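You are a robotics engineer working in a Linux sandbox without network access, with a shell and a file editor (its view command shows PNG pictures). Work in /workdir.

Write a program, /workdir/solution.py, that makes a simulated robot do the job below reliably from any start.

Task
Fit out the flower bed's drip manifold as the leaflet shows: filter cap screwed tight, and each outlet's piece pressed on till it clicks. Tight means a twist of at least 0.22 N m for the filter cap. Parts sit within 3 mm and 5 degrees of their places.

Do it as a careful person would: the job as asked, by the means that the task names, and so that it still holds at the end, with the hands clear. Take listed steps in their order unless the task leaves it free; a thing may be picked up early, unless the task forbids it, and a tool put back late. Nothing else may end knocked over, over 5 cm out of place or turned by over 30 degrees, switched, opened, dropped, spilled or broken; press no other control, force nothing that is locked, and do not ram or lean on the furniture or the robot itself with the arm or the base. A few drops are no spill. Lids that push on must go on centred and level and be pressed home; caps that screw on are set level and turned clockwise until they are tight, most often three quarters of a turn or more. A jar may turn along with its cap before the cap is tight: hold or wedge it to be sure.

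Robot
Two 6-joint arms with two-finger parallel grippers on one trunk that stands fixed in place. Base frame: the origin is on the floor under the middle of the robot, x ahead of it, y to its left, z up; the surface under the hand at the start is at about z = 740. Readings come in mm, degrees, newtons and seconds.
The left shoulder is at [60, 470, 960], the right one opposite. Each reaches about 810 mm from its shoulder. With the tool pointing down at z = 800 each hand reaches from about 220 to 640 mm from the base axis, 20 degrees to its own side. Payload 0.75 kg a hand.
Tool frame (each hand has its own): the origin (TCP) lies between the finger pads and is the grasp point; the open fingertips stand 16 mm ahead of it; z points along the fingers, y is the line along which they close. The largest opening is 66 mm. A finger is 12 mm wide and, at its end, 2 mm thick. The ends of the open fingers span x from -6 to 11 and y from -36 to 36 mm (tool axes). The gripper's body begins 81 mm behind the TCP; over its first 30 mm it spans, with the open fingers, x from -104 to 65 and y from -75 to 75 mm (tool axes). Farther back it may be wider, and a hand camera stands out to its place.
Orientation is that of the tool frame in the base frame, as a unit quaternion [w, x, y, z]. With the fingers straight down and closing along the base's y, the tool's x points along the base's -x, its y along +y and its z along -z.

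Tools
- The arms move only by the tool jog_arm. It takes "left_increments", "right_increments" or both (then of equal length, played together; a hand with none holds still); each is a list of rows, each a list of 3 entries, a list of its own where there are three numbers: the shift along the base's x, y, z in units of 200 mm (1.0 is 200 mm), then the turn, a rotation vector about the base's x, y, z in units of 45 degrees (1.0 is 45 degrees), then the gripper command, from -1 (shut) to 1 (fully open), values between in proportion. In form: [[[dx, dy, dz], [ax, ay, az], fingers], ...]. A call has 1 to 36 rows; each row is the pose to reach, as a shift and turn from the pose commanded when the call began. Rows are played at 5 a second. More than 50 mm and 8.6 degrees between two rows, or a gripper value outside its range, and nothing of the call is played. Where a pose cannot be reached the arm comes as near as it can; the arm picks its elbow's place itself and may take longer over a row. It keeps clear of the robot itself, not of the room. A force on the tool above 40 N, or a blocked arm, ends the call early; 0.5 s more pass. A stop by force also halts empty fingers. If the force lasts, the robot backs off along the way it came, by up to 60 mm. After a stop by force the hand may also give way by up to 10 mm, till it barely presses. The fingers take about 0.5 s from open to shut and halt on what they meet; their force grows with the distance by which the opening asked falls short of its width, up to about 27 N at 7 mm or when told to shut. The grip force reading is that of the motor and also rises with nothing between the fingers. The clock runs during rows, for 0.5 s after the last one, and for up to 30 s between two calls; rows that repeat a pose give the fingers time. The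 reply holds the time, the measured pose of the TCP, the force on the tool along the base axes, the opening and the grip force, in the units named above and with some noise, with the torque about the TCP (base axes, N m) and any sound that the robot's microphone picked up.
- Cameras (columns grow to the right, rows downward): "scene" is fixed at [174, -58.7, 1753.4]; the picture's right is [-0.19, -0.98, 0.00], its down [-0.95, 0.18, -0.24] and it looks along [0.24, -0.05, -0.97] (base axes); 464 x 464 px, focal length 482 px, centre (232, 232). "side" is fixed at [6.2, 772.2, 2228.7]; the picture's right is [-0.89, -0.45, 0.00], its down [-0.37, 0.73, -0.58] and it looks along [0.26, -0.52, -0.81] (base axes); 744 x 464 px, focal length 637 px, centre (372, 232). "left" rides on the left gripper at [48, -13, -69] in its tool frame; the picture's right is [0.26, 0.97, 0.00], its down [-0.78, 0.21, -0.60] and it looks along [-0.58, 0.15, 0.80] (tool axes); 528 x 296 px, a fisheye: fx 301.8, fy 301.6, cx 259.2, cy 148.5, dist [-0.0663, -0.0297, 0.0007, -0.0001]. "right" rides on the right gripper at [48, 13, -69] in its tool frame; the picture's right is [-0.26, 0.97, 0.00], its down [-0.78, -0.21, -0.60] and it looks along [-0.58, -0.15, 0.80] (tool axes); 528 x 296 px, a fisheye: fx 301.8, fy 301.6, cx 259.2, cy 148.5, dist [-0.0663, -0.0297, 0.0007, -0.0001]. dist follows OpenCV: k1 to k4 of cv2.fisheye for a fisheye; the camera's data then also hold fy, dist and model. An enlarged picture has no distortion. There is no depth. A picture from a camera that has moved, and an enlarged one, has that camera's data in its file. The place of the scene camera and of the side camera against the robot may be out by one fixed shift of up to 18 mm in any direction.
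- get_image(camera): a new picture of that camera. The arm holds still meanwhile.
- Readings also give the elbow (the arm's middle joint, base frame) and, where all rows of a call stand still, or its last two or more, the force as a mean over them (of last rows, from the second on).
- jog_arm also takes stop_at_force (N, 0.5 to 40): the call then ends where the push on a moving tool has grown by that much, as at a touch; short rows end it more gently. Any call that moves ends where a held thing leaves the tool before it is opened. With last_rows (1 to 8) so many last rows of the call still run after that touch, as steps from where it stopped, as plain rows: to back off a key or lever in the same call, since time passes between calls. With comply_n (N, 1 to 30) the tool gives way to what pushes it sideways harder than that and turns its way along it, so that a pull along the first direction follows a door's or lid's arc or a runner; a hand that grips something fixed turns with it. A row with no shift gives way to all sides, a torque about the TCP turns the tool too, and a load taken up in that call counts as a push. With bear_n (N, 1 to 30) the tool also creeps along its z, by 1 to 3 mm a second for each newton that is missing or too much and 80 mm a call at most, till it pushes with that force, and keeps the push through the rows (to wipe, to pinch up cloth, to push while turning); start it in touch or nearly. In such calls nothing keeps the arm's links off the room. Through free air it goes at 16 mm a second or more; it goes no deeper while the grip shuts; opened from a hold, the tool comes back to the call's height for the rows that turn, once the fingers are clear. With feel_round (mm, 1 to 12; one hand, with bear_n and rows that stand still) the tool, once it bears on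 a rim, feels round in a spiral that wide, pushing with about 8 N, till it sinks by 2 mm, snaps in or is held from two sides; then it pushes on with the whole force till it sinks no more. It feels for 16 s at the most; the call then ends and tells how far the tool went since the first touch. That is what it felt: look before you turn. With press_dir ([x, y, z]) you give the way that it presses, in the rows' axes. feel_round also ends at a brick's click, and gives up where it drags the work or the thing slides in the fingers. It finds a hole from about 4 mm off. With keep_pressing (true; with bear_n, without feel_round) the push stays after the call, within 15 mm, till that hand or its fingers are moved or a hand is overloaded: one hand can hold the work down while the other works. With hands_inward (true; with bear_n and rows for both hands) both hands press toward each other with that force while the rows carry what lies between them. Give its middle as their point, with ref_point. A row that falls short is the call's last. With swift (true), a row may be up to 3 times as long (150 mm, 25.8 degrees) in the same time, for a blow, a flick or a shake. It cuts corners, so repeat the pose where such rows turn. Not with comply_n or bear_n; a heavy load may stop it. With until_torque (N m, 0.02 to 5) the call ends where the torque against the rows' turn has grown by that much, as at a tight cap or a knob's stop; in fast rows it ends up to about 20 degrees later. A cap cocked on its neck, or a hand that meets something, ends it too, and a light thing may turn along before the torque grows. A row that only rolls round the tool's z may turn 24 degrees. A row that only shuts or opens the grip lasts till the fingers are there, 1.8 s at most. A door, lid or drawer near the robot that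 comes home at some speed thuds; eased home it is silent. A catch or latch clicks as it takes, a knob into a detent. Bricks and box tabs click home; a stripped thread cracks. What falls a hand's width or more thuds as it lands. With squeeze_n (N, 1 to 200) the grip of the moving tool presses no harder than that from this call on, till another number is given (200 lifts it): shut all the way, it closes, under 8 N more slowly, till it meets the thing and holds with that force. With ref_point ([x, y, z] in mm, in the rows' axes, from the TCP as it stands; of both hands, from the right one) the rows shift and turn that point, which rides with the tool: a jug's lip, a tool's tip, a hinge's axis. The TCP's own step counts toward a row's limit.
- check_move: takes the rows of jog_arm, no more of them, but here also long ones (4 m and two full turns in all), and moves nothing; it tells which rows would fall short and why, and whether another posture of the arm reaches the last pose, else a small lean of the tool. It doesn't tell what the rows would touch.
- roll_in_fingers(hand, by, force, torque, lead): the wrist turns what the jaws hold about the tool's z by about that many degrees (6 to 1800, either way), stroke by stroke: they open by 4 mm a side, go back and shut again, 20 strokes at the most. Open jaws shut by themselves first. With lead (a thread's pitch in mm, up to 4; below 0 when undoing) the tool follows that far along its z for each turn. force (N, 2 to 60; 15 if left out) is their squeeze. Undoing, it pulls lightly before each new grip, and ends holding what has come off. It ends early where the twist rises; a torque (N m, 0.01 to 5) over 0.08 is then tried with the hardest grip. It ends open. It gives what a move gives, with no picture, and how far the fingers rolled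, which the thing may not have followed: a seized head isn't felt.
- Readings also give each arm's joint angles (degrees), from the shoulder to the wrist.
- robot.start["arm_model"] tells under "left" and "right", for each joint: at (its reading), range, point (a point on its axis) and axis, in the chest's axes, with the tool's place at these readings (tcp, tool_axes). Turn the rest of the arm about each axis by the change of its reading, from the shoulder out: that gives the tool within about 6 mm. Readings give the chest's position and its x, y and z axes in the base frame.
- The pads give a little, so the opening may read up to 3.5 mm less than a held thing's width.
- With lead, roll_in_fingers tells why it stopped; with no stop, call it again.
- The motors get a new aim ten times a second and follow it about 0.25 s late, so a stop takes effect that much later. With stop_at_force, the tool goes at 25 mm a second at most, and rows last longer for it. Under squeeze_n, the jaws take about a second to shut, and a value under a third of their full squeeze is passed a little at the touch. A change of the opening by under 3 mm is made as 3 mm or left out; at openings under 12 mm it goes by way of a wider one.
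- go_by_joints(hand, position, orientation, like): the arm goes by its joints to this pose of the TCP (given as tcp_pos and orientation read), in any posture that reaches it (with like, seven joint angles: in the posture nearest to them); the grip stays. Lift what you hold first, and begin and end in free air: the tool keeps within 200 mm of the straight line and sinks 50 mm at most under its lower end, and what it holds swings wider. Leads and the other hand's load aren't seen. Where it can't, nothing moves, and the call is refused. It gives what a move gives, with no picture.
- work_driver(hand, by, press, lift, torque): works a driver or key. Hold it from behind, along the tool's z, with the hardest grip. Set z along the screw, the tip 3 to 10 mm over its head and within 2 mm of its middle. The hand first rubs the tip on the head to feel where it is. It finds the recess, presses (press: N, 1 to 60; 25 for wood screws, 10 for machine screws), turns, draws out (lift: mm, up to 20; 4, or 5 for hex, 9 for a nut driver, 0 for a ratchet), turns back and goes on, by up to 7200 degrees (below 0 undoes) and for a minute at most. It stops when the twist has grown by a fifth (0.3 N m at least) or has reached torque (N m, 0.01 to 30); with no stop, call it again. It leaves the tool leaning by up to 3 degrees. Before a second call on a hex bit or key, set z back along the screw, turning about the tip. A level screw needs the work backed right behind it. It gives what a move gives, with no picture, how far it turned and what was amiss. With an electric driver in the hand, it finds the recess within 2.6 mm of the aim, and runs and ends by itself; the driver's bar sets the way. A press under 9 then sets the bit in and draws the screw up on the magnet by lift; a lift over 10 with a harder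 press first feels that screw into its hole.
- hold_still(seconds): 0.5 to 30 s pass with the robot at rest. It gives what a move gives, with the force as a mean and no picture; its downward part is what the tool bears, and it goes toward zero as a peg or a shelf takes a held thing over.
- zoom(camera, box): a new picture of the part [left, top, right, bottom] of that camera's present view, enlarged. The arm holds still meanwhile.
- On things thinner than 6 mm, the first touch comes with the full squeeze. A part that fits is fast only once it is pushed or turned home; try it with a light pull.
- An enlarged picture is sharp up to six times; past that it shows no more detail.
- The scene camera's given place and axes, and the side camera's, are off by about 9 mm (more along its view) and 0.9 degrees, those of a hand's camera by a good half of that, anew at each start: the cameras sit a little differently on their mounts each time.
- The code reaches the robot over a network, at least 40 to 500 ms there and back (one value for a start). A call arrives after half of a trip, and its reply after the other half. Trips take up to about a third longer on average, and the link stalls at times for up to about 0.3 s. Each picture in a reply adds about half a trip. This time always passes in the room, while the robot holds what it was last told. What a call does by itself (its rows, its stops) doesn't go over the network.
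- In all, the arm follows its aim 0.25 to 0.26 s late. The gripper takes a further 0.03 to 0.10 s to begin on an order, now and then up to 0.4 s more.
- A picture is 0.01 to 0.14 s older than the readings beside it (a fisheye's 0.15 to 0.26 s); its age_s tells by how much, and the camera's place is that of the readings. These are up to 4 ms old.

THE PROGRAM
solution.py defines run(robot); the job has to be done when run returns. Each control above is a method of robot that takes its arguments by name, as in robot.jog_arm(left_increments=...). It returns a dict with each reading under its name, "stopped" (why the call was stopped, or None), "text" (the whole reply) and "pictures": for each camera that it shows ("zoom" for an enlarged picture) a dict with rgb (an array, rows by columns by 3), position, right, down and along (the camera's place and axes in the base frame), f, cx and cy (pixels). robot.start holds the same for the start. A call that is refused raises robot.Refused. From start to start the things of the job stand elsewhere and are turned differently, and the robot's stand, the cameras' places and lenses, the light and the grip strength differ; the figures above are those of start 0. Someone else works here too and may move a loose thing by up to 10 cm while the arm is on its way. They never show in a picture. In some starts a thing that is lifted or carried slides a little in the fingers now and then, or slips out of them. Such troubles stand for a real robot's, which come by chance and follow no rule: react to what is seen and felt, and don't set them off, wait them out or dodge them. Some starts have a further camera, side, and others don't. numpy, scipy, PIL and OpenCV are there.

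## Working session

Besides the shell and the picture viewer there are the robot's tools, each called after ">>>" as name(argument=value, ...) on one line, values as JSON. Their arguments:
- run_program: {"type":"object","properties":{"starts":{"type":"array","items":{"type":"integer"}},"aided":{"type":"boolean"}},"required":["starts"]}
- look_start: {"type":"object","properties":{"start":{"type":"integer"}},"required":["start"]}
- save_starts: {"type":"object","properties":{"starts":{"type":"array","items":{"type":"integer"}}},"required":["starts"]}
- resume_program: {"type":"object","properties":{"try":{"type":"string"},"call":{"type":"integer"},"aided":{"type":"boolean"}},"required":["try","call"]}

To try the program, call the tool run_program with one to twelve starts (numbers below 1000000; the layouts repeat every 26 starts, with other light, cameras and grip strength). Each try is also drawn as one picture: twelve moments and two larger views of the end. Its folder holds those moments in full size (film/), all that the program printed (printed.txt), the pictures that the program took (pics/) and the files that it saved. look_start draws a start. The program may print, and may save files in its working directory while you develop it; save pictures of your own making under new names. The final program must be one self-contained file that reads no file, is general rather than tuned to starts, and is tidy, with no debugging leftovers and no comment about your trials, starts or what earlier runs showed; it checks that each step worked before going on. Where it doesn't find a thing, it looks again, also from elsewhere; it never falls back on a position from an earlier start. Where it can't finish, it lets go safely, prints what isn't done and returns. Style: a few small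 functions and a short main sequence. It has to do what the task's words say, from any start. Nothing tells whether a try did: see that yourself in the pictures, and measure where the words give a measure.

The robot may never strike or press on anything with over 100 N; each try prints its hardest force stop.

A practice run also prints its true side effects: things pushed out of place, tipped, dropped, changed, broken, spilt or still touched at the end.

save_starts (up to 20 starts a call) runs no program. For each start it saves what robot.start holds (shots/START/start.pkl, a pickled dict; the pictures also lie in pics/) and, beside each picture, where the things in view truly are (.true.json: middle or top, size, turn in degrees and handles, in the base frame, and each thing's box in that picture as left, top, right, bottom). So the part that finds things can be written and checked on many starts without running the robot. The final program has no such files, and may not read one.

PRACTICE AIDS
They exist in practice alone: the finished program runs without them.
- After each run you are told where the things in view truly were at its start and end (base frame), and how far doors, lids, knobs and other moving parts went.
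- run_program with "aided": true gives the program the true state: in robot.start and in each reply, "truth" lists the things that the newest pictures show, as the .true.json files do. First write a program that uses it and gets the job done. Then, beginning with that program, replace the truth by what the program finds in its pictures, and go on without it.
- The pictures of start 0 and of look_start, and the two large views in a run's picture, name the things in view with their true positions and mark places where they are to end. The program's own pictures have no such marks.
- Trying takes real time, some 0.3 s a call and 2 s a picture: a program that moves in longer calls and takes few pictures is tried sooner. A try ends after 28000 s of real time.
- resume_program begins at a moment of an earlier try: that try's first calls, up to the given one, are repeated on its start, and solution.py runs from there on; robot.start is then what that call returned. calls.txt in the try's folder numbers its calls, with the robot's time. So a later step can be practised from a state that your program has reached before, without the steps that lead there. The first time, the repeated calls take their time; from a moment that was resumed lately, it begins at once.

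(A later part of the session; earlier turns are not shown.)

```bash
cd /workdir && cat src/10_geom.py src/20_shapes.py src/30_things.py src/40_view.py
```

```text
"""Fits out the drip manifold: screen, sealing ring, filter cap, then the six outlets."""
from contextlib import suppress
from dataclasses import dataclass, field
from functools import partial
from itertools import product

import cv2
import numpy as np
from scipy import ndimage
from scipy.optimize import least_squares
from scipy.spatial.transform import Rotation

# ---------------------------------------------------------------- geometry (mm, degrees)
X, Y, Z = np.eye(3)
TABLE = 740.0
norm, inv = np.linalg.norm, np.linalg.inv


def unit(v):
    return v / np.maximum(norm(v, axis=-1, keepdims=True), 1e-9)


def turn(vector):
    return Rotation.from_rotvec(vector, degrees=True).as_matrix()


def turn_of(matrix):
    return Rotation.from_matrix(matrix).as_rotvec(degrees=True)


def frame(rotation=np.eye(3), origin=(0, 0, 0)):
    pose = np.eye(4)
    pose[:3, :3], pose[:3, 3] = rotation, origin
    return pose


def shift(vector):
    return frame(origin=vector)


def spin(vector, about=np.zeros(3)):
    return shift(about) @ frame(turn(vector)) @ shift(-about)


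def apply(pose, points):
    return np.asarray(points, float) @ pose[:3, :3].T + pose[:3, 3]


def heading(v):
    return np.degrees(np.arctan2(v[1], v[0]))


def swing(a, b):
    """The shortest turn that takes direction a to direction b."""
    axis = np.cross(a, b)
    return unit(axis) * np.degrees(np.arctan2(norm(axis), a @ b))


def raised(pose, height):
    return shift(height * Z) @ pose


def straight(start, goal, step, angle):
    """Evenly spaced poses after start up to goal, no farther apart than this step and angle."""
    way, twist = goal[:3, 3] - start[:3, 3], turn_of(goal[:3, :3] @ start[:3, :3].T)
    count = int(max(norm(way) / step, norm(twist) / angle)) + 1
    return np.array([frame(turn(twist * k) @ start[:3, :3], start[:3, 3] + way * k)
                     for k in np.arange(1, count + 1) / count])


# ---------------------------------------------------------------- shapes of the things
TONES = ("dark", "brass", "grey", "label", "white", "red", "green", "blue", "orange", "warm", "any")


@dataclass
class Shape:
    """Edge samples (point, tangent, both face normals, tone) and the solids that may hide them."""
    edges: np.ndarray
    solids: list = field(default_factory=list)

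    def __add__(self, other):
        return Shape(np.vstack([self.edges, other.edges]), self.solids + other.solids)

    def at(self, pose):
        edges = self.edges.copy()
        edges[:, :12] = (edges[:, :12].reshape(-1, 4, 3) @ pose[:3, :3].T).reshape(-1, 12)
        edges[:, :3] += pose[:3, 3]
        return Shape(edges, [(profile, bore, pose @ own) for profile, bore, own in self.solids])

    def among(self, other):
        return Shape(self.edges, self.solids + other.solids)

    def hides(self, points, eye):
        rays = points[:, None] + unit(eye - points)[:, None] * np.geomspace(1, 130, 36)[:, None]
        hidden = np.zeros(len(points), bool)
        for profile, bore, pose in self.solids:
            x, y, z = np.moveaxis(apply(inv(pose), rays), -1, 0)
            radius = np.interp(z, profile[:, 1], profile[:, 0], left=0, right=0)
            hidden |= ((np.hypot(x, y) < radius - 0.15) & (np.hypot(x, y) >= 1.01 * bore)).any(1)
        return hidden

    def outline(self, eye):
        """The silhouette seen from eye: points, outward normals and the tone inside."""
        sight = eye - self.edges[:, :3]
        e = self.edges[(sight * self.edges[:, 6:9]).sum(1) * (sight * self.edges[:, 9:12]).sum(1) < 0]
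        e = e[~self.hides(e[:, :3], eye)]
        out = unit(np.cross(e[:, 3:6], eye - e[:, :3]))
        out *= np.sign((out * (e[:, 6:9] + e[:, 9:12])).sum(1, keepdims=True))
        return e[:, :3], out, e[:, 12].astype(int)


def edge_rows(tone, *vectors):
    rows = np.concatenate(np.broadcast_arrays(*vectors), -1).reshape(-1, 12)
    return np.c_[rows, np.full(len(rows), TONES.index(tone))]


def lathe(tone, profile, step=1.0, bore=0):
    """A solid of revolution about z; the profile lists (radius, height) from the bottom up."""
    profile = np.array(profile, float)
    closed = np.vstack([[0, profile[0, 1]], profile, [0, profile[-1, 1]]])
    faces = unit(np.diff(closed, axis=0))[:, ::-1] * [1, -1]

    def around(rz, angles):
        return np.c_[rz[0] * np.cos(angles), rz[0] * np.sin(angles), np.full(len(angles), rz[1])]

    rows = []
    rims = [((bore, profile[0, 1]), (-1, 0), (0, -1)), ((bore, profile[-1, 1]), (0, 1), (-1, 0))]
    for corner, below, above in [*zip(profile, faces, faces[1:]), *rims]:
        if below[0] * above[1] - below[1] * above[0] > 0:
            a = np.linspace(0, 2 * np.pi, int(2 * np.pi * corner[0] / step), endpoint=False)
            rows.append(edge_rows(tone, around(corner, a), around((1, 0), a + np.pi / 2),
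                                  around(below, a), around(above, a)))
    a, half = np.radians(np.arange(0, 360, 6)), np.radians(3)
    for low, high, face in zip(profile, profile[1:], faces[1:]):
        count = int(norm(high - low) / step + 0.7) * (high[1] > low[1])
        rows += [edge_rows(tone, around(low + (high - low) * (i + 0.5) / count, a), around(high - low, a),
                           around(face, a - half), around(face, a + half)) for i in range(count)]
    return Shape(np.vstack(rows), [(profile, bore, frame())])


def box(xs, ys, zs):
    return np.array(list(product(xs, ys, zs)), float)


def block(tone, corners, step):
    """A six-sided solid from its eight corners, ordered as box() gives them."""
    rows, middle = [], corners.mean(0)
    for axis, i, j in product(range(3), (0, 1), (0, 1)):
        c = np.moveaxis(corners.reshape(2, 2, 2, 3), axis, 0)
        (start, end), normals = c[:, i, j], []
        for side in (c[0, 1 - i, j], c[0, i, 1 - j]):
            normal = unit(np.cross(end - start, side - start))
            normals.append(normal * np.sign(normal @ (start - middle)))
        count = int(norm(end - start) / step + 0.7)
        places = (np.arange(count)[:, None] + 0.5) / max(count, 1)
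        rows.append(edge_rows(tone, start + places * (end - start), end - start, *normals))
    return Shape(np.vstack(rows))


@dataclass(eq=False)
class Kind:
    """A sort of part. Its z runs from the open end to the top."""
    name: str
    tone: str
    shape: Shape
    radius: float
    length: float
    waist: float                        # the height at which it is gripped
    width: float                        # its width there
    face: float                         # the height of the face that the fingertips press on
    slants: tuple = (60, 70, 52, 80)    # the fingers' angles to its axis, the best first
    seat: float = 60                    # the height of its open end over the table when it is set on
    entry: float = 9                    # how far above that it first meets the manifold
    stages: tuple = (1.2,)              # the heights over the seat by which it is lowered
    shut: float = 0                     # the opening that is asked for to hold it
    span: float = 0                     # the opening with which it is pressed


def dripper(tone, edges):
    body = lathe(edges, [(8.97, 0), (8.97, 10.5), (10.95, 12.1), (10.95, 21.1), (9.47, 23.1)], 0.5)
    nozzle = lathe("dark", [(2.95, 23.1), (2.95, 28.1), (1.95, 30.1)], 0.5)
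    return Kind(tone + " dripper", tone, body + nozzle, 11, 30, 17, 22, 23, span=12)


def screen_shape():
    ends = lathe("blue", [(10, 0), (11, 1), (11, 7)], 0.6) + lathe("blue", [(11, 55), (11, 61), (10, 62)], 0.6)
    return Shape(ends.edges, ends.solids + lathe("blue", [(10.8, 7), (10.8, 55)], 20).solids)


UPRIGHT = (0, 15, 28, 36, 44, 52, 60)
RED_DRIPPER, GREEN_DRIPPER = dripper("red", "warm"), dripper("green", "green")
SPRAYER = Kind("sprayer", "blue", lathe("blue", [(8.97, 0), (8.97, 22.1), (3.7, 28.1)], 0.5)
               + lathe("dark", [(2.95, 28.1), (2.95, 40)])
               + lathe("blue", [(2.95, 40), (10.9, 45.1), (10.9, 47.1)], 0.5), 11, 47, 17, 18, 47)
BUBBLER = Kind("bubbler", "orange", lathe("warm", [(8.97, 0), (8.97, 10.4), (12.35, 16), (12.35, 29.8), (8.2, 34)], 0.5),
               12.3, 34, 22, 24.5, 34)
STOPPER = Kind("stopper", "white", lathe("any", [(9, 0), (9, 16), (7.5, 18)], 0.5), 9, 18, 12, 18, 18, UPRIGHT)
SCREEN = Kind("filter screen", "blue", screen_shape(), 11, 62, 53, 22, 62, UPRIGHT, 40, 42, (32, 1))
RING = Kind("sealing ring", "red", lathe("warm", [(24.1, 0), (24.1, 7.8)], bore=18), 24, 8, 3, 48, 8,
            UPRIGHT[:5], 60, 44, (26, 17), shut=35)
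CAP = Kind("filter cap", "grey", lathe("any", [(23.35, 0), (23.35, 42.3), (19.5, 45)]), 23.5, 45, 35, 47, 45,
           UPRIGHT, 68, 36, (17, 8.5))
OUTLET_PIECES = (RED_DRIPPER, SPRAYER, GREEN_DRIPPER, BUBBLER, RED_DRIPPER, STOPPER)
KINDS = (SCREEN, RING, CAP, RED_DRIPPER, SPRAYER, GREEN_DRIPPER, BUBBLER, STOPPER)

# The manifold's frame lies under the middle of its slab, with x from the filter to outlet 6.
FILTER_X = -108
OUTLET_X = -50 + 36 * np.arange(6)
SLAB = box((-164.5, 164.5), (-54.5, 54.5), (0.5, 21.5))
OUTLET = lathe("dark", [(8.9, 46), (8.9, 60)], 2) + lathe("brass", [(3.5, 60), (3.5, 66.9), (2.35, 68.9)], 0.7)
MANIFOLD = sum((OUTLET.at(shift(x * X)) for x in OUTLET_X),
               block("grey", SLAB, 4) + block("label", box((-70, 150), (-55, -31), (22, 22.1)), 3)
               + lathe("dark", [(12.7, 0), (12.7, 233), (10.7, 236)], 3).at(frame(turn(90 * Y), (-84, 0, 40.2)))
               + lathe("dark", [(23.9, 22), (23.9, 60), (17, 60), (17, 80.5), (15.5, 82)], 1.5).at(shift(FILTER_X * X)))

# The leaflet's frame lies at the middle of its lower edge, with x pointing away from the robot.
LEAFLET_FACE = frame(turn(-62 * Y))
LEAFLET_SHEET = apply(LEAFLET_FACE, box((0, 282), (-211, 211), (-2, 0)))


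# ---------------------------------------------------------------- fitting shapes to pictures
def ramp(value, zero, one):
    return np.clip((value - zero) / (one - zero), 0, 1)


def wood_colour(rgb):
    """The table's log colour in a picture: the camera's reference for cast and brightness."""
    colour = np.log(cv2.GaussianBlur(rgb.astype(np.float32), (0, 0), 1) + 8)
    rg, gb = colour[..., 0] - colour[..., 1], colour[..., 1] - colour[..., 2]
    return np.median(colour[(rg > 0.03) & (rg < 0.4) & (gb > 0.18) & (gb < 0.6) & (colour[..., 1] > 4.1)], 0)


class View:
    """A picture, its camera, and how much each pixel looks like each tone."""

    def __init__(self, picture, wood, pose=None):
        axes = np.c_[picture["right"], picture["down"], picture["along"]]
        self.pose = frame(turn(turn_of(axes)), picture["position"]) if pose is None else pose
        self.focal, self.centre = picture["f"], np.array([picture["cx"], picture["cy"]]) - 0.5
        self.rgb = cv2.GaussianBlur(picture["rgb"].astype(np.float32), (0, 0), 0.7)
        self.size = np.array(self.rgb.shape[1::-1])
        self.free = np.ones(self.rgb.shape[:2], np.uint8)
        r, g, b = np.moveaxis(np.log(self.rgb + 8) - wood, -1, 0)
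        grey = ramp(b - r, 0.08, 0.4) * ramp(b - r, 1.0, 0.75) * ramp(g - r, 0.55, 0.35)
        self.timber = (ramp(np.hypot(r - g, g - b), 0.25, 0.12) * ramp(g, -1.0, -0.7)).astype(np.float32)
        self.tones = np.stack([
            ramp(np.maximum(r + 0.15, g), -0.15, -0.95),
            ramp(g - b, 0.1, 0.6) * ramp(r - g, -0.3, -0.1),
            grey * ramp(g, -1.1, -0.8),
            grey * ramp(g, -0.3, 0.45) * 2,
            grey * ramp(g, -0.35, 0.2),
            ramp(r - g, 0.12, 0.5) * ramp(r - 2 * g + b, 0.05, 0.35),
            ramp(g - r, 0.25, 0.65) * ramp(g - b, -0.2, 0.0),
            ramp(b - r, 0.65, 1.15) * ramp(b - g, 0.35, 0.5),
            ramp(r - b, 0.2, 0.7) * ramp(r - g, 0.1, 0.25) * ramp(g - b, 0.05, 0.25),
            ramp(r - g, 0.03, 0.33),
        ]).astype(np.float32)

    def project(self, points):
        local = apply(inv(self.pose), points)
        return self.centre + self.focal * local[..., :2] / np.maximum(local[..., 2:], 1)

    def ground(self, pixels, height):
        """Where the lines of sight through pixels meet a level plane."""
        flat = (np.asarray(pixels, float) - self.centre) / self.focal
        rays = flat @ self.pose[:3, :2].T + self.pose[:3, 2]
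        return self.pose[:3, 3] + rays * (height - self.pose[2, 3]) / np.minimum(rays[..., 2:], -1e-3)

    def shows(self, pixels):
        u, v = np.clip(pixels, 0, self.size - 1).astype(int).T
        return ((pixels > 3) & (pixels < self.size - 4)).all(-1) & (self.free[v, u] > 0)

    def cover(self, points, margin=3):
        """Leaves out what lies behind the convex body with these corners."""
        hull = cv2.convexHull(np.clip(self.project(points), -9000, 9000).astype(np.int32))
        cv2.fillConvexPoly(self.free, hull, 0)
        cv2.polylines(self.free, [hull], True, 0, 2 * margin)


def sample(image, pixels):
    return cv2.remap(image, pixels.astype(np.float32), None, cv2.INTER_LINEAR, borderMode=cv2.BORDER_REPLICATE)


def edge_strength(view, pixels, normals, tones, offsets, rim):
    """Along each normal, how clearly the picture steps out of the wanted tone (offsets 0.5 px apart).
    A step counts for less if the tone shows only `rim` pixels inside it, as at a glossy edge."""
    line = pixels[:, None] + normals[:, None] * offsets[:, None]
    aside = normals[:, None, ::-1] * [1.2, -1.2]
    rgb = sum(sample(view.rgb, line + k * aside) for k in (-1, 0, 1)) / 3
    step = np.r_[1, 1, 1, 1, 0, 0, 0, -1, -1, -1, -1] / 4
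    contrast = 1.5 * norm(ndimage.correlate1d(np.log(rgb + 8), step, 1, mode="nearest"), axis=-1)
    drop, deep = contrast.copy(), contrast.copy()
    for t in set(tones) - {TONES.index("any")}:
        own = tones == t
        tone, inside = (sample(view.tones[t], line[own] - depth * normals[own, None]) for depth in (0, rim))
        drop[own] = ndimage.correlate1d(tone, step, mode="nearest")
        deep[own] = np.minimum(deep[own], inside + ndimage.correlate1d(tone, np.minimum(step, 0), mode="nearest"))
    slope = norm(np.gradient(rgb, axis=1), axis=-1)
    crest = slope / np.maximum(ndimage.maximum_filter1d(slope, 13), 2.5)
    return np.maximum(ramp(drop, 0.08, 0.3), 0.8 * ramp(deep, 0.12, 0.35)) * crest ** 2


def nudged(pivot, change):
    return pivot @ frame(turn(change[3:]), change[:3]) @ inv(pivot)


def edge_terms(view, shape, pose, pivot, spread, reach):
    """Edge strengths across the visible outline, and how far each point moves per unit of spread."""
    points, out, tones = shape.outline(apply(inv(pose), view.pose[:3, 3]))
    points, out = apply(pose, points), out @ pose[:3, :3].T
    seen = view.shows(view.project(points))
    if seen.sum() < 12:
        return None
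    points, out, tones = points[seen], out[seen], tones[seen]
    pixels = view.project(points)
    tangents = unit(view.project(points + 0.1 * np.cross(out, unit(points - view.pose[:3, 3]))) - pixels)
    normals = tangents[:, ::-1] * [1, -1]
    normals *= np.sign((normals * (view.project(points + 0.1 * out) - pixels)).sum(1, keepdims=True))
    moves = np.stack([((view.project(apply(nudged(pivot, d), points)) - pixels) * normals).sum(1) * 100
                      for d in np.diag(spread) / 100], 1)
    reach = np.ceil(np.clip(reach * np.percentile(norm(moves, axis=1), 80), 7, 110))
    offsets = np.arange(-reach, reach + 0.1, 0.5)
    rim = 2 * view.focal / norm(points - view.pose[:3, 3], axis=1).mean()
    return edge_strength(view, pixels, normals, tones, offsets, rim), offsets, moves, pixels, tones


def search_step(strength, offsets, moves, width):
    """The change that lays most of the outline on edges, by an ever finer random search."""
    random, rows = np.random.default_rng(0), np.arange(0, len(moves), len(moves) // 220 + 1)
    scale, kept = np.median(norm(moves, axis=1)), np.zeros((1, 6))
    for count, keep in ((2500, 40), (1600, 20), (1200, 10), (800, 5), (500, 1)):
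        blur = max(0.16 * width * scale, 0.7) * 2
        soft = ndimage.gaussian_filter1d(ndimage.maximum_filter1d(strength[rows], int(2 * blur) | 1), blur * 0.7)
        tries = np.vstack([kept, np.resize(kept, (count, 6)) + random.normal(0, width, (count, 6))])
        index = np.clip((tries @ moves[rows].T - offsets[0]) * 2 + 0.5, 0, len(offsets) - 1).astype(int)
        score = soft[np.arange(len(rows)), index].mean(1) - 0.002 * (tries ** 2).sum(1)
        kept, width = tries[np.argsort(-score)[:keep]], width * 0.5
    return kept[0]


def polish_step(strength, offsets, moves, total):
    """The least-squares change towards the nearest edges, and how well each point is then borne out."""
    change = np.zeros(6)
    for width in (3.0, 2.0, 1.5, 1.2, 1.2):
        near = strength * np.exp(-0.5 * ((offsets - (moves @ change)[:, None]) / width) ** 2)
        peak = strength ** 2 * (abs(offsets - offsets[near.argmax(1)][:, None]) < 1.6) + 1e-9
        found = (peak * offsets).sum(1) / peak.sum(1)
        weight = near.max(1) / (1 + ((found - moves @ change) / (0.6 * width)) ** 2) / 4
        change = np.linalg.solve(moves.T * weight @ moves + np.eye(6), moves.T @ (weight * found) - total)
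    return change, near.max(1)


@dataclass
class Fit:
    pose: np.ndarray
    share: float = 0.0
    count: float = 0.0


def best_fit(fits):
    return max(fits, key=lambda result: result.share)


def fit(view, shape, guess, spread, pivot=None):
    """Fits a shape's outline. Spread is the doubt in shift and turn along the pivot's axes."""
    pivot, spread, total = guess if pivot is None else pivot, np.array(spread, float), np.zeros(6)
    for width in (1.0, 0.3, 0, 0):
        move = nudged(pivot, total * spread)
        terms = edge_terms(view, shape, move @ guess, move @ pivot, spread, 3 * width)
        if terms is None:
            return Fit(guess)
        if width:
            total += search_step(*terms[:3], width)
        else:
            change, support = polish_step(*terms[:3], total)
            total += change
    result = Fit(nudged(pivot, total * spread) @ guess, support.mean(), support.sum())
    DBG_FIT(view, shape, guess, result, terms, support, total * spread)
    return result
```

```bash
cd /workdir && cat src/50_kin.py src/55_clear.py src/60_arm.py
```

```text
# ---------------------------------------------------------------- arm kinematics
def about(axis, angles):
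    return turn(np.multiply.outer(angles, axis))


class Chain:
    """Waist, shoulder, elbow and a three-axis wrist; every method takes stacks of poses or angles."""

    def __init__(self, model, chest):
        points = np.array(model["point"] + [model["tcp"]]) + chest
        self.shoulder, upper = points[1], points[3] - points[1]
        self.upper, self.fore, self.tool = norm(upper), norm(points[5] - points[3]), norm(points[7] - points[5])
        self.sense = np.sign(model["axis"][0][2]) ** np.array([1, 0, 0, 1, 0, 1])
        ahead = about(Z, model["at"][0] * self.sense[0]) @ X
        self.crook = np.degrees(np.arctan2(upper @ ahead, upper[2])) - model["at"][1]
        self.limits = np.delete(model["range"], 2, 0).T

    def links(self, angles):
        """The elbow's place, the wrist's place and the forearm's axes."""
        q = (angles * self.sense).T
        elbow = self.shoulder + about(Z, q[0]) @ about(Y, q[1] + self.crook) @ Z * self.upper
        forearm = about(Z, q[0]) @ about(Y, q[1] + q[2])
        return elbow, elbow + forearm @ Z * self.fore, forearm

    def pose(self, angles):
        q, (_, wrist, forearm) = (angles * self.sense).T, self.links(angles)
        pose = np.zeros(wrist.shape[:-1] + (4, 4)) + np.eye(4)
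        pose[..., :3, :3] = forearm @ about(Z, q[3]) @ about(Y, q[4]) @ about(Z, q[5])
        pose[..., :3, 3] = wrist + pose[..., :3, 2] * self.tool
        return pose

    def angles(self, pose):
        """The joint angles for a pose, elbow up and wrist bent down; NaN where it is out of reach."""
        x, y, z = (pose[..., :3, 3] - self.tool * pose[..., :3, 2] - self.shoulder).T
        cosine = (x * x + y * y + z * z - self.upper ** 2 - self.fore ** 2) / (2 * self.upper * self.fore)
        bend = np.arccos(np.clip(cosine, -1, 1))
        lean = np.arctan2(np.hypot(x, y), z) - np.arctan2(np.sin(bend), self.upper / self.fore + np.cos(bend))
        waist, lean, bend = np.degrees([np.arctan2(y, x), lean, bend])
        w = np.swapaxes(about(Z, waist) @ about(Y, lean + bend), -1, -2) @ pose[..., :3, :3]
        wrist = np.degrees([np.arctan2(w[..., 1, 2], w[..., 0, 2]), np.arccos(np.clip(w[..., 2, 2], -1, 1)),
                            np.arctan2(w[..., 2, 1], -w[..., 2, 0])])
        angles = np.stack([waist, lean - self.crook, bend + self.crook, *wrist], -1) * self.sense
        return np.where((cosine < 1)[..., None], angles, np.nan)


# ---------------------------------------------------------------- keeping clear of things
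FINGER_TIP = np.array([(x, y, z) for i, j in product((0, 1), repeat=2) for x, y, z in (
    ((-0.4, 9.5)[i], (0, 2.1)[j], 16), ((-12, 15.9)[i], (3.3, 16.2)[j], -16))])
FINGER_ROOT = np.vstack([box((-25, 21), (4, 25), [-34]), box((-31, 31), (5, 27), (-48, -58))])


def grid(xs, ys, zs, step):
    return box(*(np.linspace(a, b, int((b - a) / step) + 2) for a, b in (xs, ys, zs)))


def both_fingers(points, opening):
    return [(points + Y * opening / 2) * (1, side, 1) for side in (1, -1)]


FINGER_POINTS = np.vstack([
    box(np.linspace(np.interp(z, (-45, -16, 16), (-32, -14, -0.4)), np.interp(z, (-52, -38, 16), (31, 22, 9.5)), 4),
        (np.interp(z, (-34, 16), (5, 0)), np.interp(z, (-40, 16), (27, 2.1))), [z])
    for z in (16, 10, 4, -3, -11, -20, -30, -41, -53)])
HAND_POINTS = np.vstack([
    grid((-22, 26), (-75, 75), (-105, -80), 26), grid((-30, 32), (-32, 32), (-230, -110), 45),
    apply(frame(turn(30 * Y), (-102, 0, -90)), grid((0, 46), (-22, 22), (-26, 0), 27)),
    apply(frame(turn(-36 * Y), (48, 0, -69)), grid((-8, 9), (-22, 22), (-16, 0), 18))])


@dataclass
class Obstacle:
    """A box (three half sizes) or a cylinder (radius and half length) around a pose."""
    pose: np.ndarray
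    half: tuple

    def distance(self, points):
        local = abs(apply(inv(self.pose), points))
        if len(self.half) == 2:
            local = np.stack([np.hypot(local[..., 0], local[..., 1]), local[..., 2]], -1)
        beyond = local - self.half
        return norm(np.maximum(beyond, 0), axis=-1) + np.minimum(beyond.max(-1), 0)


def room(poses, points, obstacles, table=True):
    """For each pose, the least distance of the points that ride with it from the obstacles."""
    placed = np.einsum("nij,pj->npi", poses[:, :3, :3], points) + poses[:, None, :3, 3]
    least = placed[..., 2].min(1) - TABLE if table else np.full(len(poses), 999.0)
    reach = norm(points, axis=1).max() + 60
    for obstacle in obstacles:
        near = obstacle.distance(poses[:, :3, 3]) < reach
        least[near] = np.minimum(least[near], obstacle.distance(placed[near]).min(1))
    return least


def hand_room(poses, opening, obstacles):
    """The hand's clearance; its body wants 3 mm more than the fingers, which may go down to the table."""
    fingers = np.vstack(both_fingers(FINGER_POINTS, opening))
    return np.minimum(room(poses, HAND_POINTS, obstacles) - 3, room(poses, fingers, obstacles, table=False))


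# ---------------------------------------------------------------- moving an arm
OPEN = 66.0
FRICTION = np.array([0.17, 1.2, 0.46, 0.1, 0.2, 0.16])
SMALLEST_STEP = np.array([0.05, 0.12, 0.08, 0.1, 0.1, 0.2])
STIFFNESS = np.array([3.5, 3.5, 3.5, 1.75, 1.75, 1.75])
PACE = (30, 48, 75), (5, 10, 48)    # mm a row by elbow angle: a stretched arm has to go slowly
PAD = np.array([2.5, 0, 11])
WIDE_BOX = [70, 0, 458, 170]


class Setback(Exception):
    """A step did not work as meant; it may be tried again."""


def sag(joints):
    """How far the arm's weight drags each joint beyond its order."""
    upper, fore, roll, pitch = np.sin(np.radians([joints[..., 1] + 11.3, joints[..., 1] + joints[..., 2],
                                                  joints[..., 3], joints[..., 4]]))
    return np.stack(np.broadcast_arrays(0, 1.43 * upper + 0.36 * fore, 0.43 * fore, -0.6 * fore * roll * pitch, 0, 0), -1)


class Arm:
    """One arm. Its joints stick, so each order leads its goal by a learned bias and friction band."""

    def __init__(self, robot, side):
        self.robot, self.side, self.lens = robot, side, robot.start["pictures"][side]
        self.chain = Chain(robot.start["arm_model"][side], robot.start["chest position"])
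        self.offsets, self.tool = np.zeros(6), frame()
        self.bias, self.band, self.opening, self.clicked = np.zeros(6), FRICTION, OPEN, False
        self.note(robot.start)
        self.order, self.lost, self.wood = self.reading, True, wood_colour(self.lens["rgb"])
        self.given_mount = inv(self.reading) @ View(self.lens, self.wood).pose
        self.mount = Fit(self.given_mount)
        self.rest, self.load = np.array([-50.0, -25, 122, 0, 83, 0]), None

    def note(self, reply):
        self.reply, self.width = reply, reply[self.side + "_width"]
        self.clicked |= any(sound in reply["text"].partition("heard")[2] for sound in ("snap", "click"))
        quaternion = np.roll(reply[self.side + "_orientation"], -1)
        self.locate(frame(Rotation.from_quat(quaternion).as_matrix(), reply[self.side + "_tcp_pos"]))
        DBG_NOTE(self, reply)

    def locate(self, reading):
        self.reading, self.joints = reading, self.chain.angles(reading)
        if np.isnan(self.joints).any():
            self.joints = np.delete(self.reply[self.side + "_joint angles"], 2)

    @property
    def parked(self):
        return abs(self.joints - self.rest).max() < 6

    @property
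    def held(self):
        """The held part in the base frame; `load` has it in the tool's frame."""
        return Part(self.load.kind, self.pose() @ self.load.pose)

    def pose(self, joints=None):
        """Where the tool truly is at these (or the present) joint readings."""
        return self.chain.pose((self.joints if joints is None else joints) + self.offsets) @ self.tool

    def angles(self, pose):
        return self.chain.angles(pose @ inv(self.tool)) - self.offsets

    def leeway(self, joints):
        """Degrees left to the joint limits, a straight elbow or a straight wrist; below 0 if none."""
        low = np.maximum(self.chain.limits[0], [-100, -55, 24, -135, 10, -180])
        high = np.minimum(self.chain.limits[1] - 0.5, [180, 180, 180, 135, 180, 180])
        return np.nan_to_num(np.minimum(joints - low, high - joints) * (1, 2.5, 1, 1, 1, 1), nan=-99).min(-1)

    def jog(self, poses, **options):
        rows = [[((p[:3, 3] - self.order[:3, 3]) / 200).round(9).tolist(),
                 (turn_of(p[:3, :3] @ self.order[:3, :3].T) / 45).round(9).tolist(),
                 float(2 * self.opening / OPEN - 1)] for p in poses]
        self.note(self.robot.jog_arm(**{self.side + "_increments": rows}, **options))
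        stopped = self.reply["stopped"] or ("cannot reach" if "out of reach" in self.reply["text"] else "")
        self.order, self.lost = (self.reading, True) if stopped else (poses[-1], self.lost)
        return stopped

    def ordered(self, joints):
        return self.chain.pose(np.clip(joints, *(self.chain.limits + [[0.3], [-0.3]])))

    def play(self, orders, **options):
        """Sends joint orders as tool rows of allowed size. Returns why they were stopped, if they were."""
        if self.lost:
            self.regain()
        poses, stopped = [self.order], ""
        for joints in orders:
            poses.extend(straight(poses[-1], self.ordered(joints), np.interp(joints[2], *PACE), 8.3))
        for first in range(1, len(poses), 36):
            stopped = stopped or self.jog(poses[first:first + 36], **options)
        return stopped

    def neutral(self, joints):
        """The order under which the joints rest at these angles without straining either way."""
        return joints - sag(joints) + self.bias

    def follow(self, path, free=True):
        """Moves along joint goals and rests there. In free air it learns from how far it missed."""
        steps = np.diff(np.vstack([self.joints, path]), axis=0)
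        pull = np.sign(steps) * (abs(steps) * len(path) > SMALLEST_STEP)
        orders = self.neutral(path) + pull * self.band
        stopped = self.play([*orders, *[orders[-1]] * 4, self.neutral(path[-1])])
        miss = np.clip(path[-1] - self.joints, -0.5, 0.5) * abs(pull[-1]) * free
        DBG_FOLLOW(self, path, pull, miss)
        if stopped:
            raise Setback("the %s arm %s" % (self.side, stopped))
        self.bias = np.clip(self.bias + 0.25 * miss, -1, 1)
        self.band = np.clip(self.band + 0.15 * miss * pull[-1], 0.4 * FRICTION, 2 * FRICTION)

    def line(self, start, goal, step):
        return self.angles(straight(start, goal, step, step / 4))

    def glide(self, goal, step, free=True):
        """Moves the tool straight to a pose."""
        path = self.line(self.pose(), goal, step)
        if self.leeway(path).min() < -7:
            raise Setback("the %s arm cannot reach" % self.side)
        self.follow(path, free)

    def touch(self, goal, step=3):
        """Glides to a pose on the way to which the tool may meet something."""
        self.glide(goal, step, free=False)

    def settle(self, goal, within=0.7, point=PAD):
        """Glides to a pose and corrects until the given point of the tool is there."""
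        for attempt in range(6):
            if norm(apply(self.pose() - goal, point) * (1, 1, 0.4)) < within + 0.08 * attempt:
                break
            self.glide(goal, 6)

    def grip(self, opening):
        """Works the fingers while the arm keeps still, with no strain on its joints."""
        self.play([self.neutral(self.joints)])
        self.opening = min(opening, OPEN)
        self.jog([self.order] * (20 if 0 < opening < self.width else 5))

    def lean(self, joints, force):
        """How far beyond their neutral order the joints must go to push straight down with a force.
        Only the shoulder is driven past its friction, so the tool does not wander."""
        heights = self.pose(joints + 0.01 * np.eye(7, 6))[:, 2] @ np.r_[PAD, 1]
        torques = force * (heights[6] - heights[:6]) / np.radians(10)
        return torques / STIFFNESS + self.band * np.eye(6)[1]

    def press(self, joints, low, high):
        forces = [*np.arange(low, high, 1.5), high, high, high]
        return self.play([self.neutral(joints) + self.lean(joints, force) for force in forces])

    def twist(self, poses, **options):
        """Turns what is gripped through these poses, bearing on it rather than lifting it."""
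        path = self.angles(poses)
        steps = np.diff(path, axis=0)
        pull = np.where(abs(steps) > 0.03, np.sign(steps), np.eye(6)[1])
        orders = self.neutral(path[1:]) + pull * self.band
        stopped = self.play([*orders, orders[-1]], **options)
        if stopped and "torque" not in stopped:
            raise Setback("the %s arm %s" % (self.side, stopped))

    def regain(self):
        """Makes the commanded pose known again, which it is not after a stop, by ordering it outright."""
        target = self.ordered(self.neutral(self.joints))
        with suppress(self.robot.Refused):
            self.note(self.robot.go_by_joints(
                hand=self.side, position=target[:3, 3].tolist(), like=self.reply[self.side + "_joint angles"],
                orientation=np.roll(Rotation.from_matrix(target[:3, :3]).as_quat(), 1).tolist()))
            self.order, self.lost = (self.reading, True) if self.reply["stopped"] else (target, False)
        DBG("regain", self.side, self.lost)

    def look(self, at=None, size=30, fingers=True):
        """A wide picture from the hand's camera, or a close one of what lies within `size` of a point."""
        camera, window = self.pose() @ self.mount.pose, WIDE_BOX
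        if at is not None:
            x, y, z = apply(inv(camera), at)
            flat = (np.array([[x, y]]) + [[-size], [size]]) / max(z, 30)
            angle = np.arctan(norm(flat, axis=1, keepdims=True))
            angle *= np.polyval([*self.lens["dist"][::-1], 1], angle ** 2)
            low, high = unit(flat) * angle * self.lens["f"] + (self.lens["cx"], self.lens["cy"])
            limit = np.array(self.lens["rgb"].shape[1::-1])
            low = np.clip(low, 0, limit - 20)
            window = [int(v) for v in (*low, *np.clip(high, low + 20, limit))]
        view = View(self.robot.zoom(camera=self.side, box=window)["pictures"]["zoom"], self.wood)
        self.locate(view.pose @ inv(self.given_mount))
        view.pose = self.pose() @ self.mount.pose
        for finger in both_fingers(FINGER_TIP, self.width) + both_fingers(
                np.vstack([FINGER_TIP[1::2], FINGER_ROOT]), self.width) if fingers else []:
            view.cover(apply(self.pose(), finger))
        return view

    def find_camera(self):
        """Finds where the camera truly sits on the hand, from the outline of the open fingers."""
        left, right = (block("dark", tip, 0.5) for tip in both_fingers(FINGER_TIP, self.width))
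        tips = Shape(np.vstack([left.edges, right.edges]))
        tips.edges = tips.edges[tips.edges[:, 2] > -15.5]
        view = self.look(apply(self.pose(), 8 * Z), 70, fingers=False)
        seen = max((fit(view, tips, shift(view.pose[:3, 2] * depth) @ self.pose(), (3.5, 3.5, 6, 0.3, 0.3, 0.3), view.pose)
                    for depth in (0, -7, 7)), key=lambda f: f.count)
        DBG("mount", self.side, seen.share, (inv(seen.pose) @ view.pose)[:3, 3])
        if seen.share > max(self.mount.share, 0.5):
            self.mount = Fit(inv(seen.pose) @ view.pose, seen.share)

    def route(self, goal, obstacles):
        """The lowest joint path to a pose that rises, crosses clear of everything and comes down."""
        start, options = self.pose(), []
        points = np.vstack([HAND_POINTS, *both_fingers(FINGER_POINTS, self.width)] + ([self.load.hull] if self.load else []))
        for detour, height in product((0, 1), (0, 800, 840, 880, 930, 990)):
            ends = []
            for pose in (start, goal):
                rise = max(height - pose[2, 3], 0)
                inward = unit((self.chain.shoulder - pose[:3, 3]) * (1, 1, 0))
                ends.append(shift(rise * (Z + 0.3 * inward)) @ pose)
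            up, down = self.line(start, ends[0], 25), self.line(goal, ends[1], 25)[::-1]
            stops = [up[-1], *[np.r_[q[0], -15, 108, 0, 87, 0] for q in (up[-1], down[0])] * detour, down[0]]
            if np.isnan(np.vstack([up, down, self.angles(goal)])).any() or self.leeway(np.vstack([up, down])).min() < -3:
                continue
            across = [np.linspace(a, b, int(norm((b - a) * (1.6, 1.3, 1, 0.8, 1, 0.8)) / 6) + 2)[1:-1]
                      for a, b in zip(stops, stops[1:])]
            path = np.vstack([self.joints, up, *across, down, self.angles(goal)])
            poses = self.pose(path)
            clear = room(poses, points, obstacles)
            need = np.minimum(*(clear[i] - 4 + 0.2 * norm(poses[:, :3, 3] - poses[i, :3, 3], axis=1) for i in (0, -1)))
            spare = (clear - np.minimum(need, 25)).min()
            path = path[1:][norm(np.diff(path, axis=0), axis=1) > 1e-6]
            if spare >= 0:
                return path
            options.append((spare, clear.min() > min(clear[0], clear[-1], 8) - 2, path))
        options = [option for option in options if option[1]]
        if not options:
            raise Setback("no clear way for the %s arm" % self.side)
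        return max(options, key=lambda option: option[0])[2]

    def travel(self, goal, obstacles):
        path = self.route(goal, obstacles)
        if len(path):
            self.follow(path)
```

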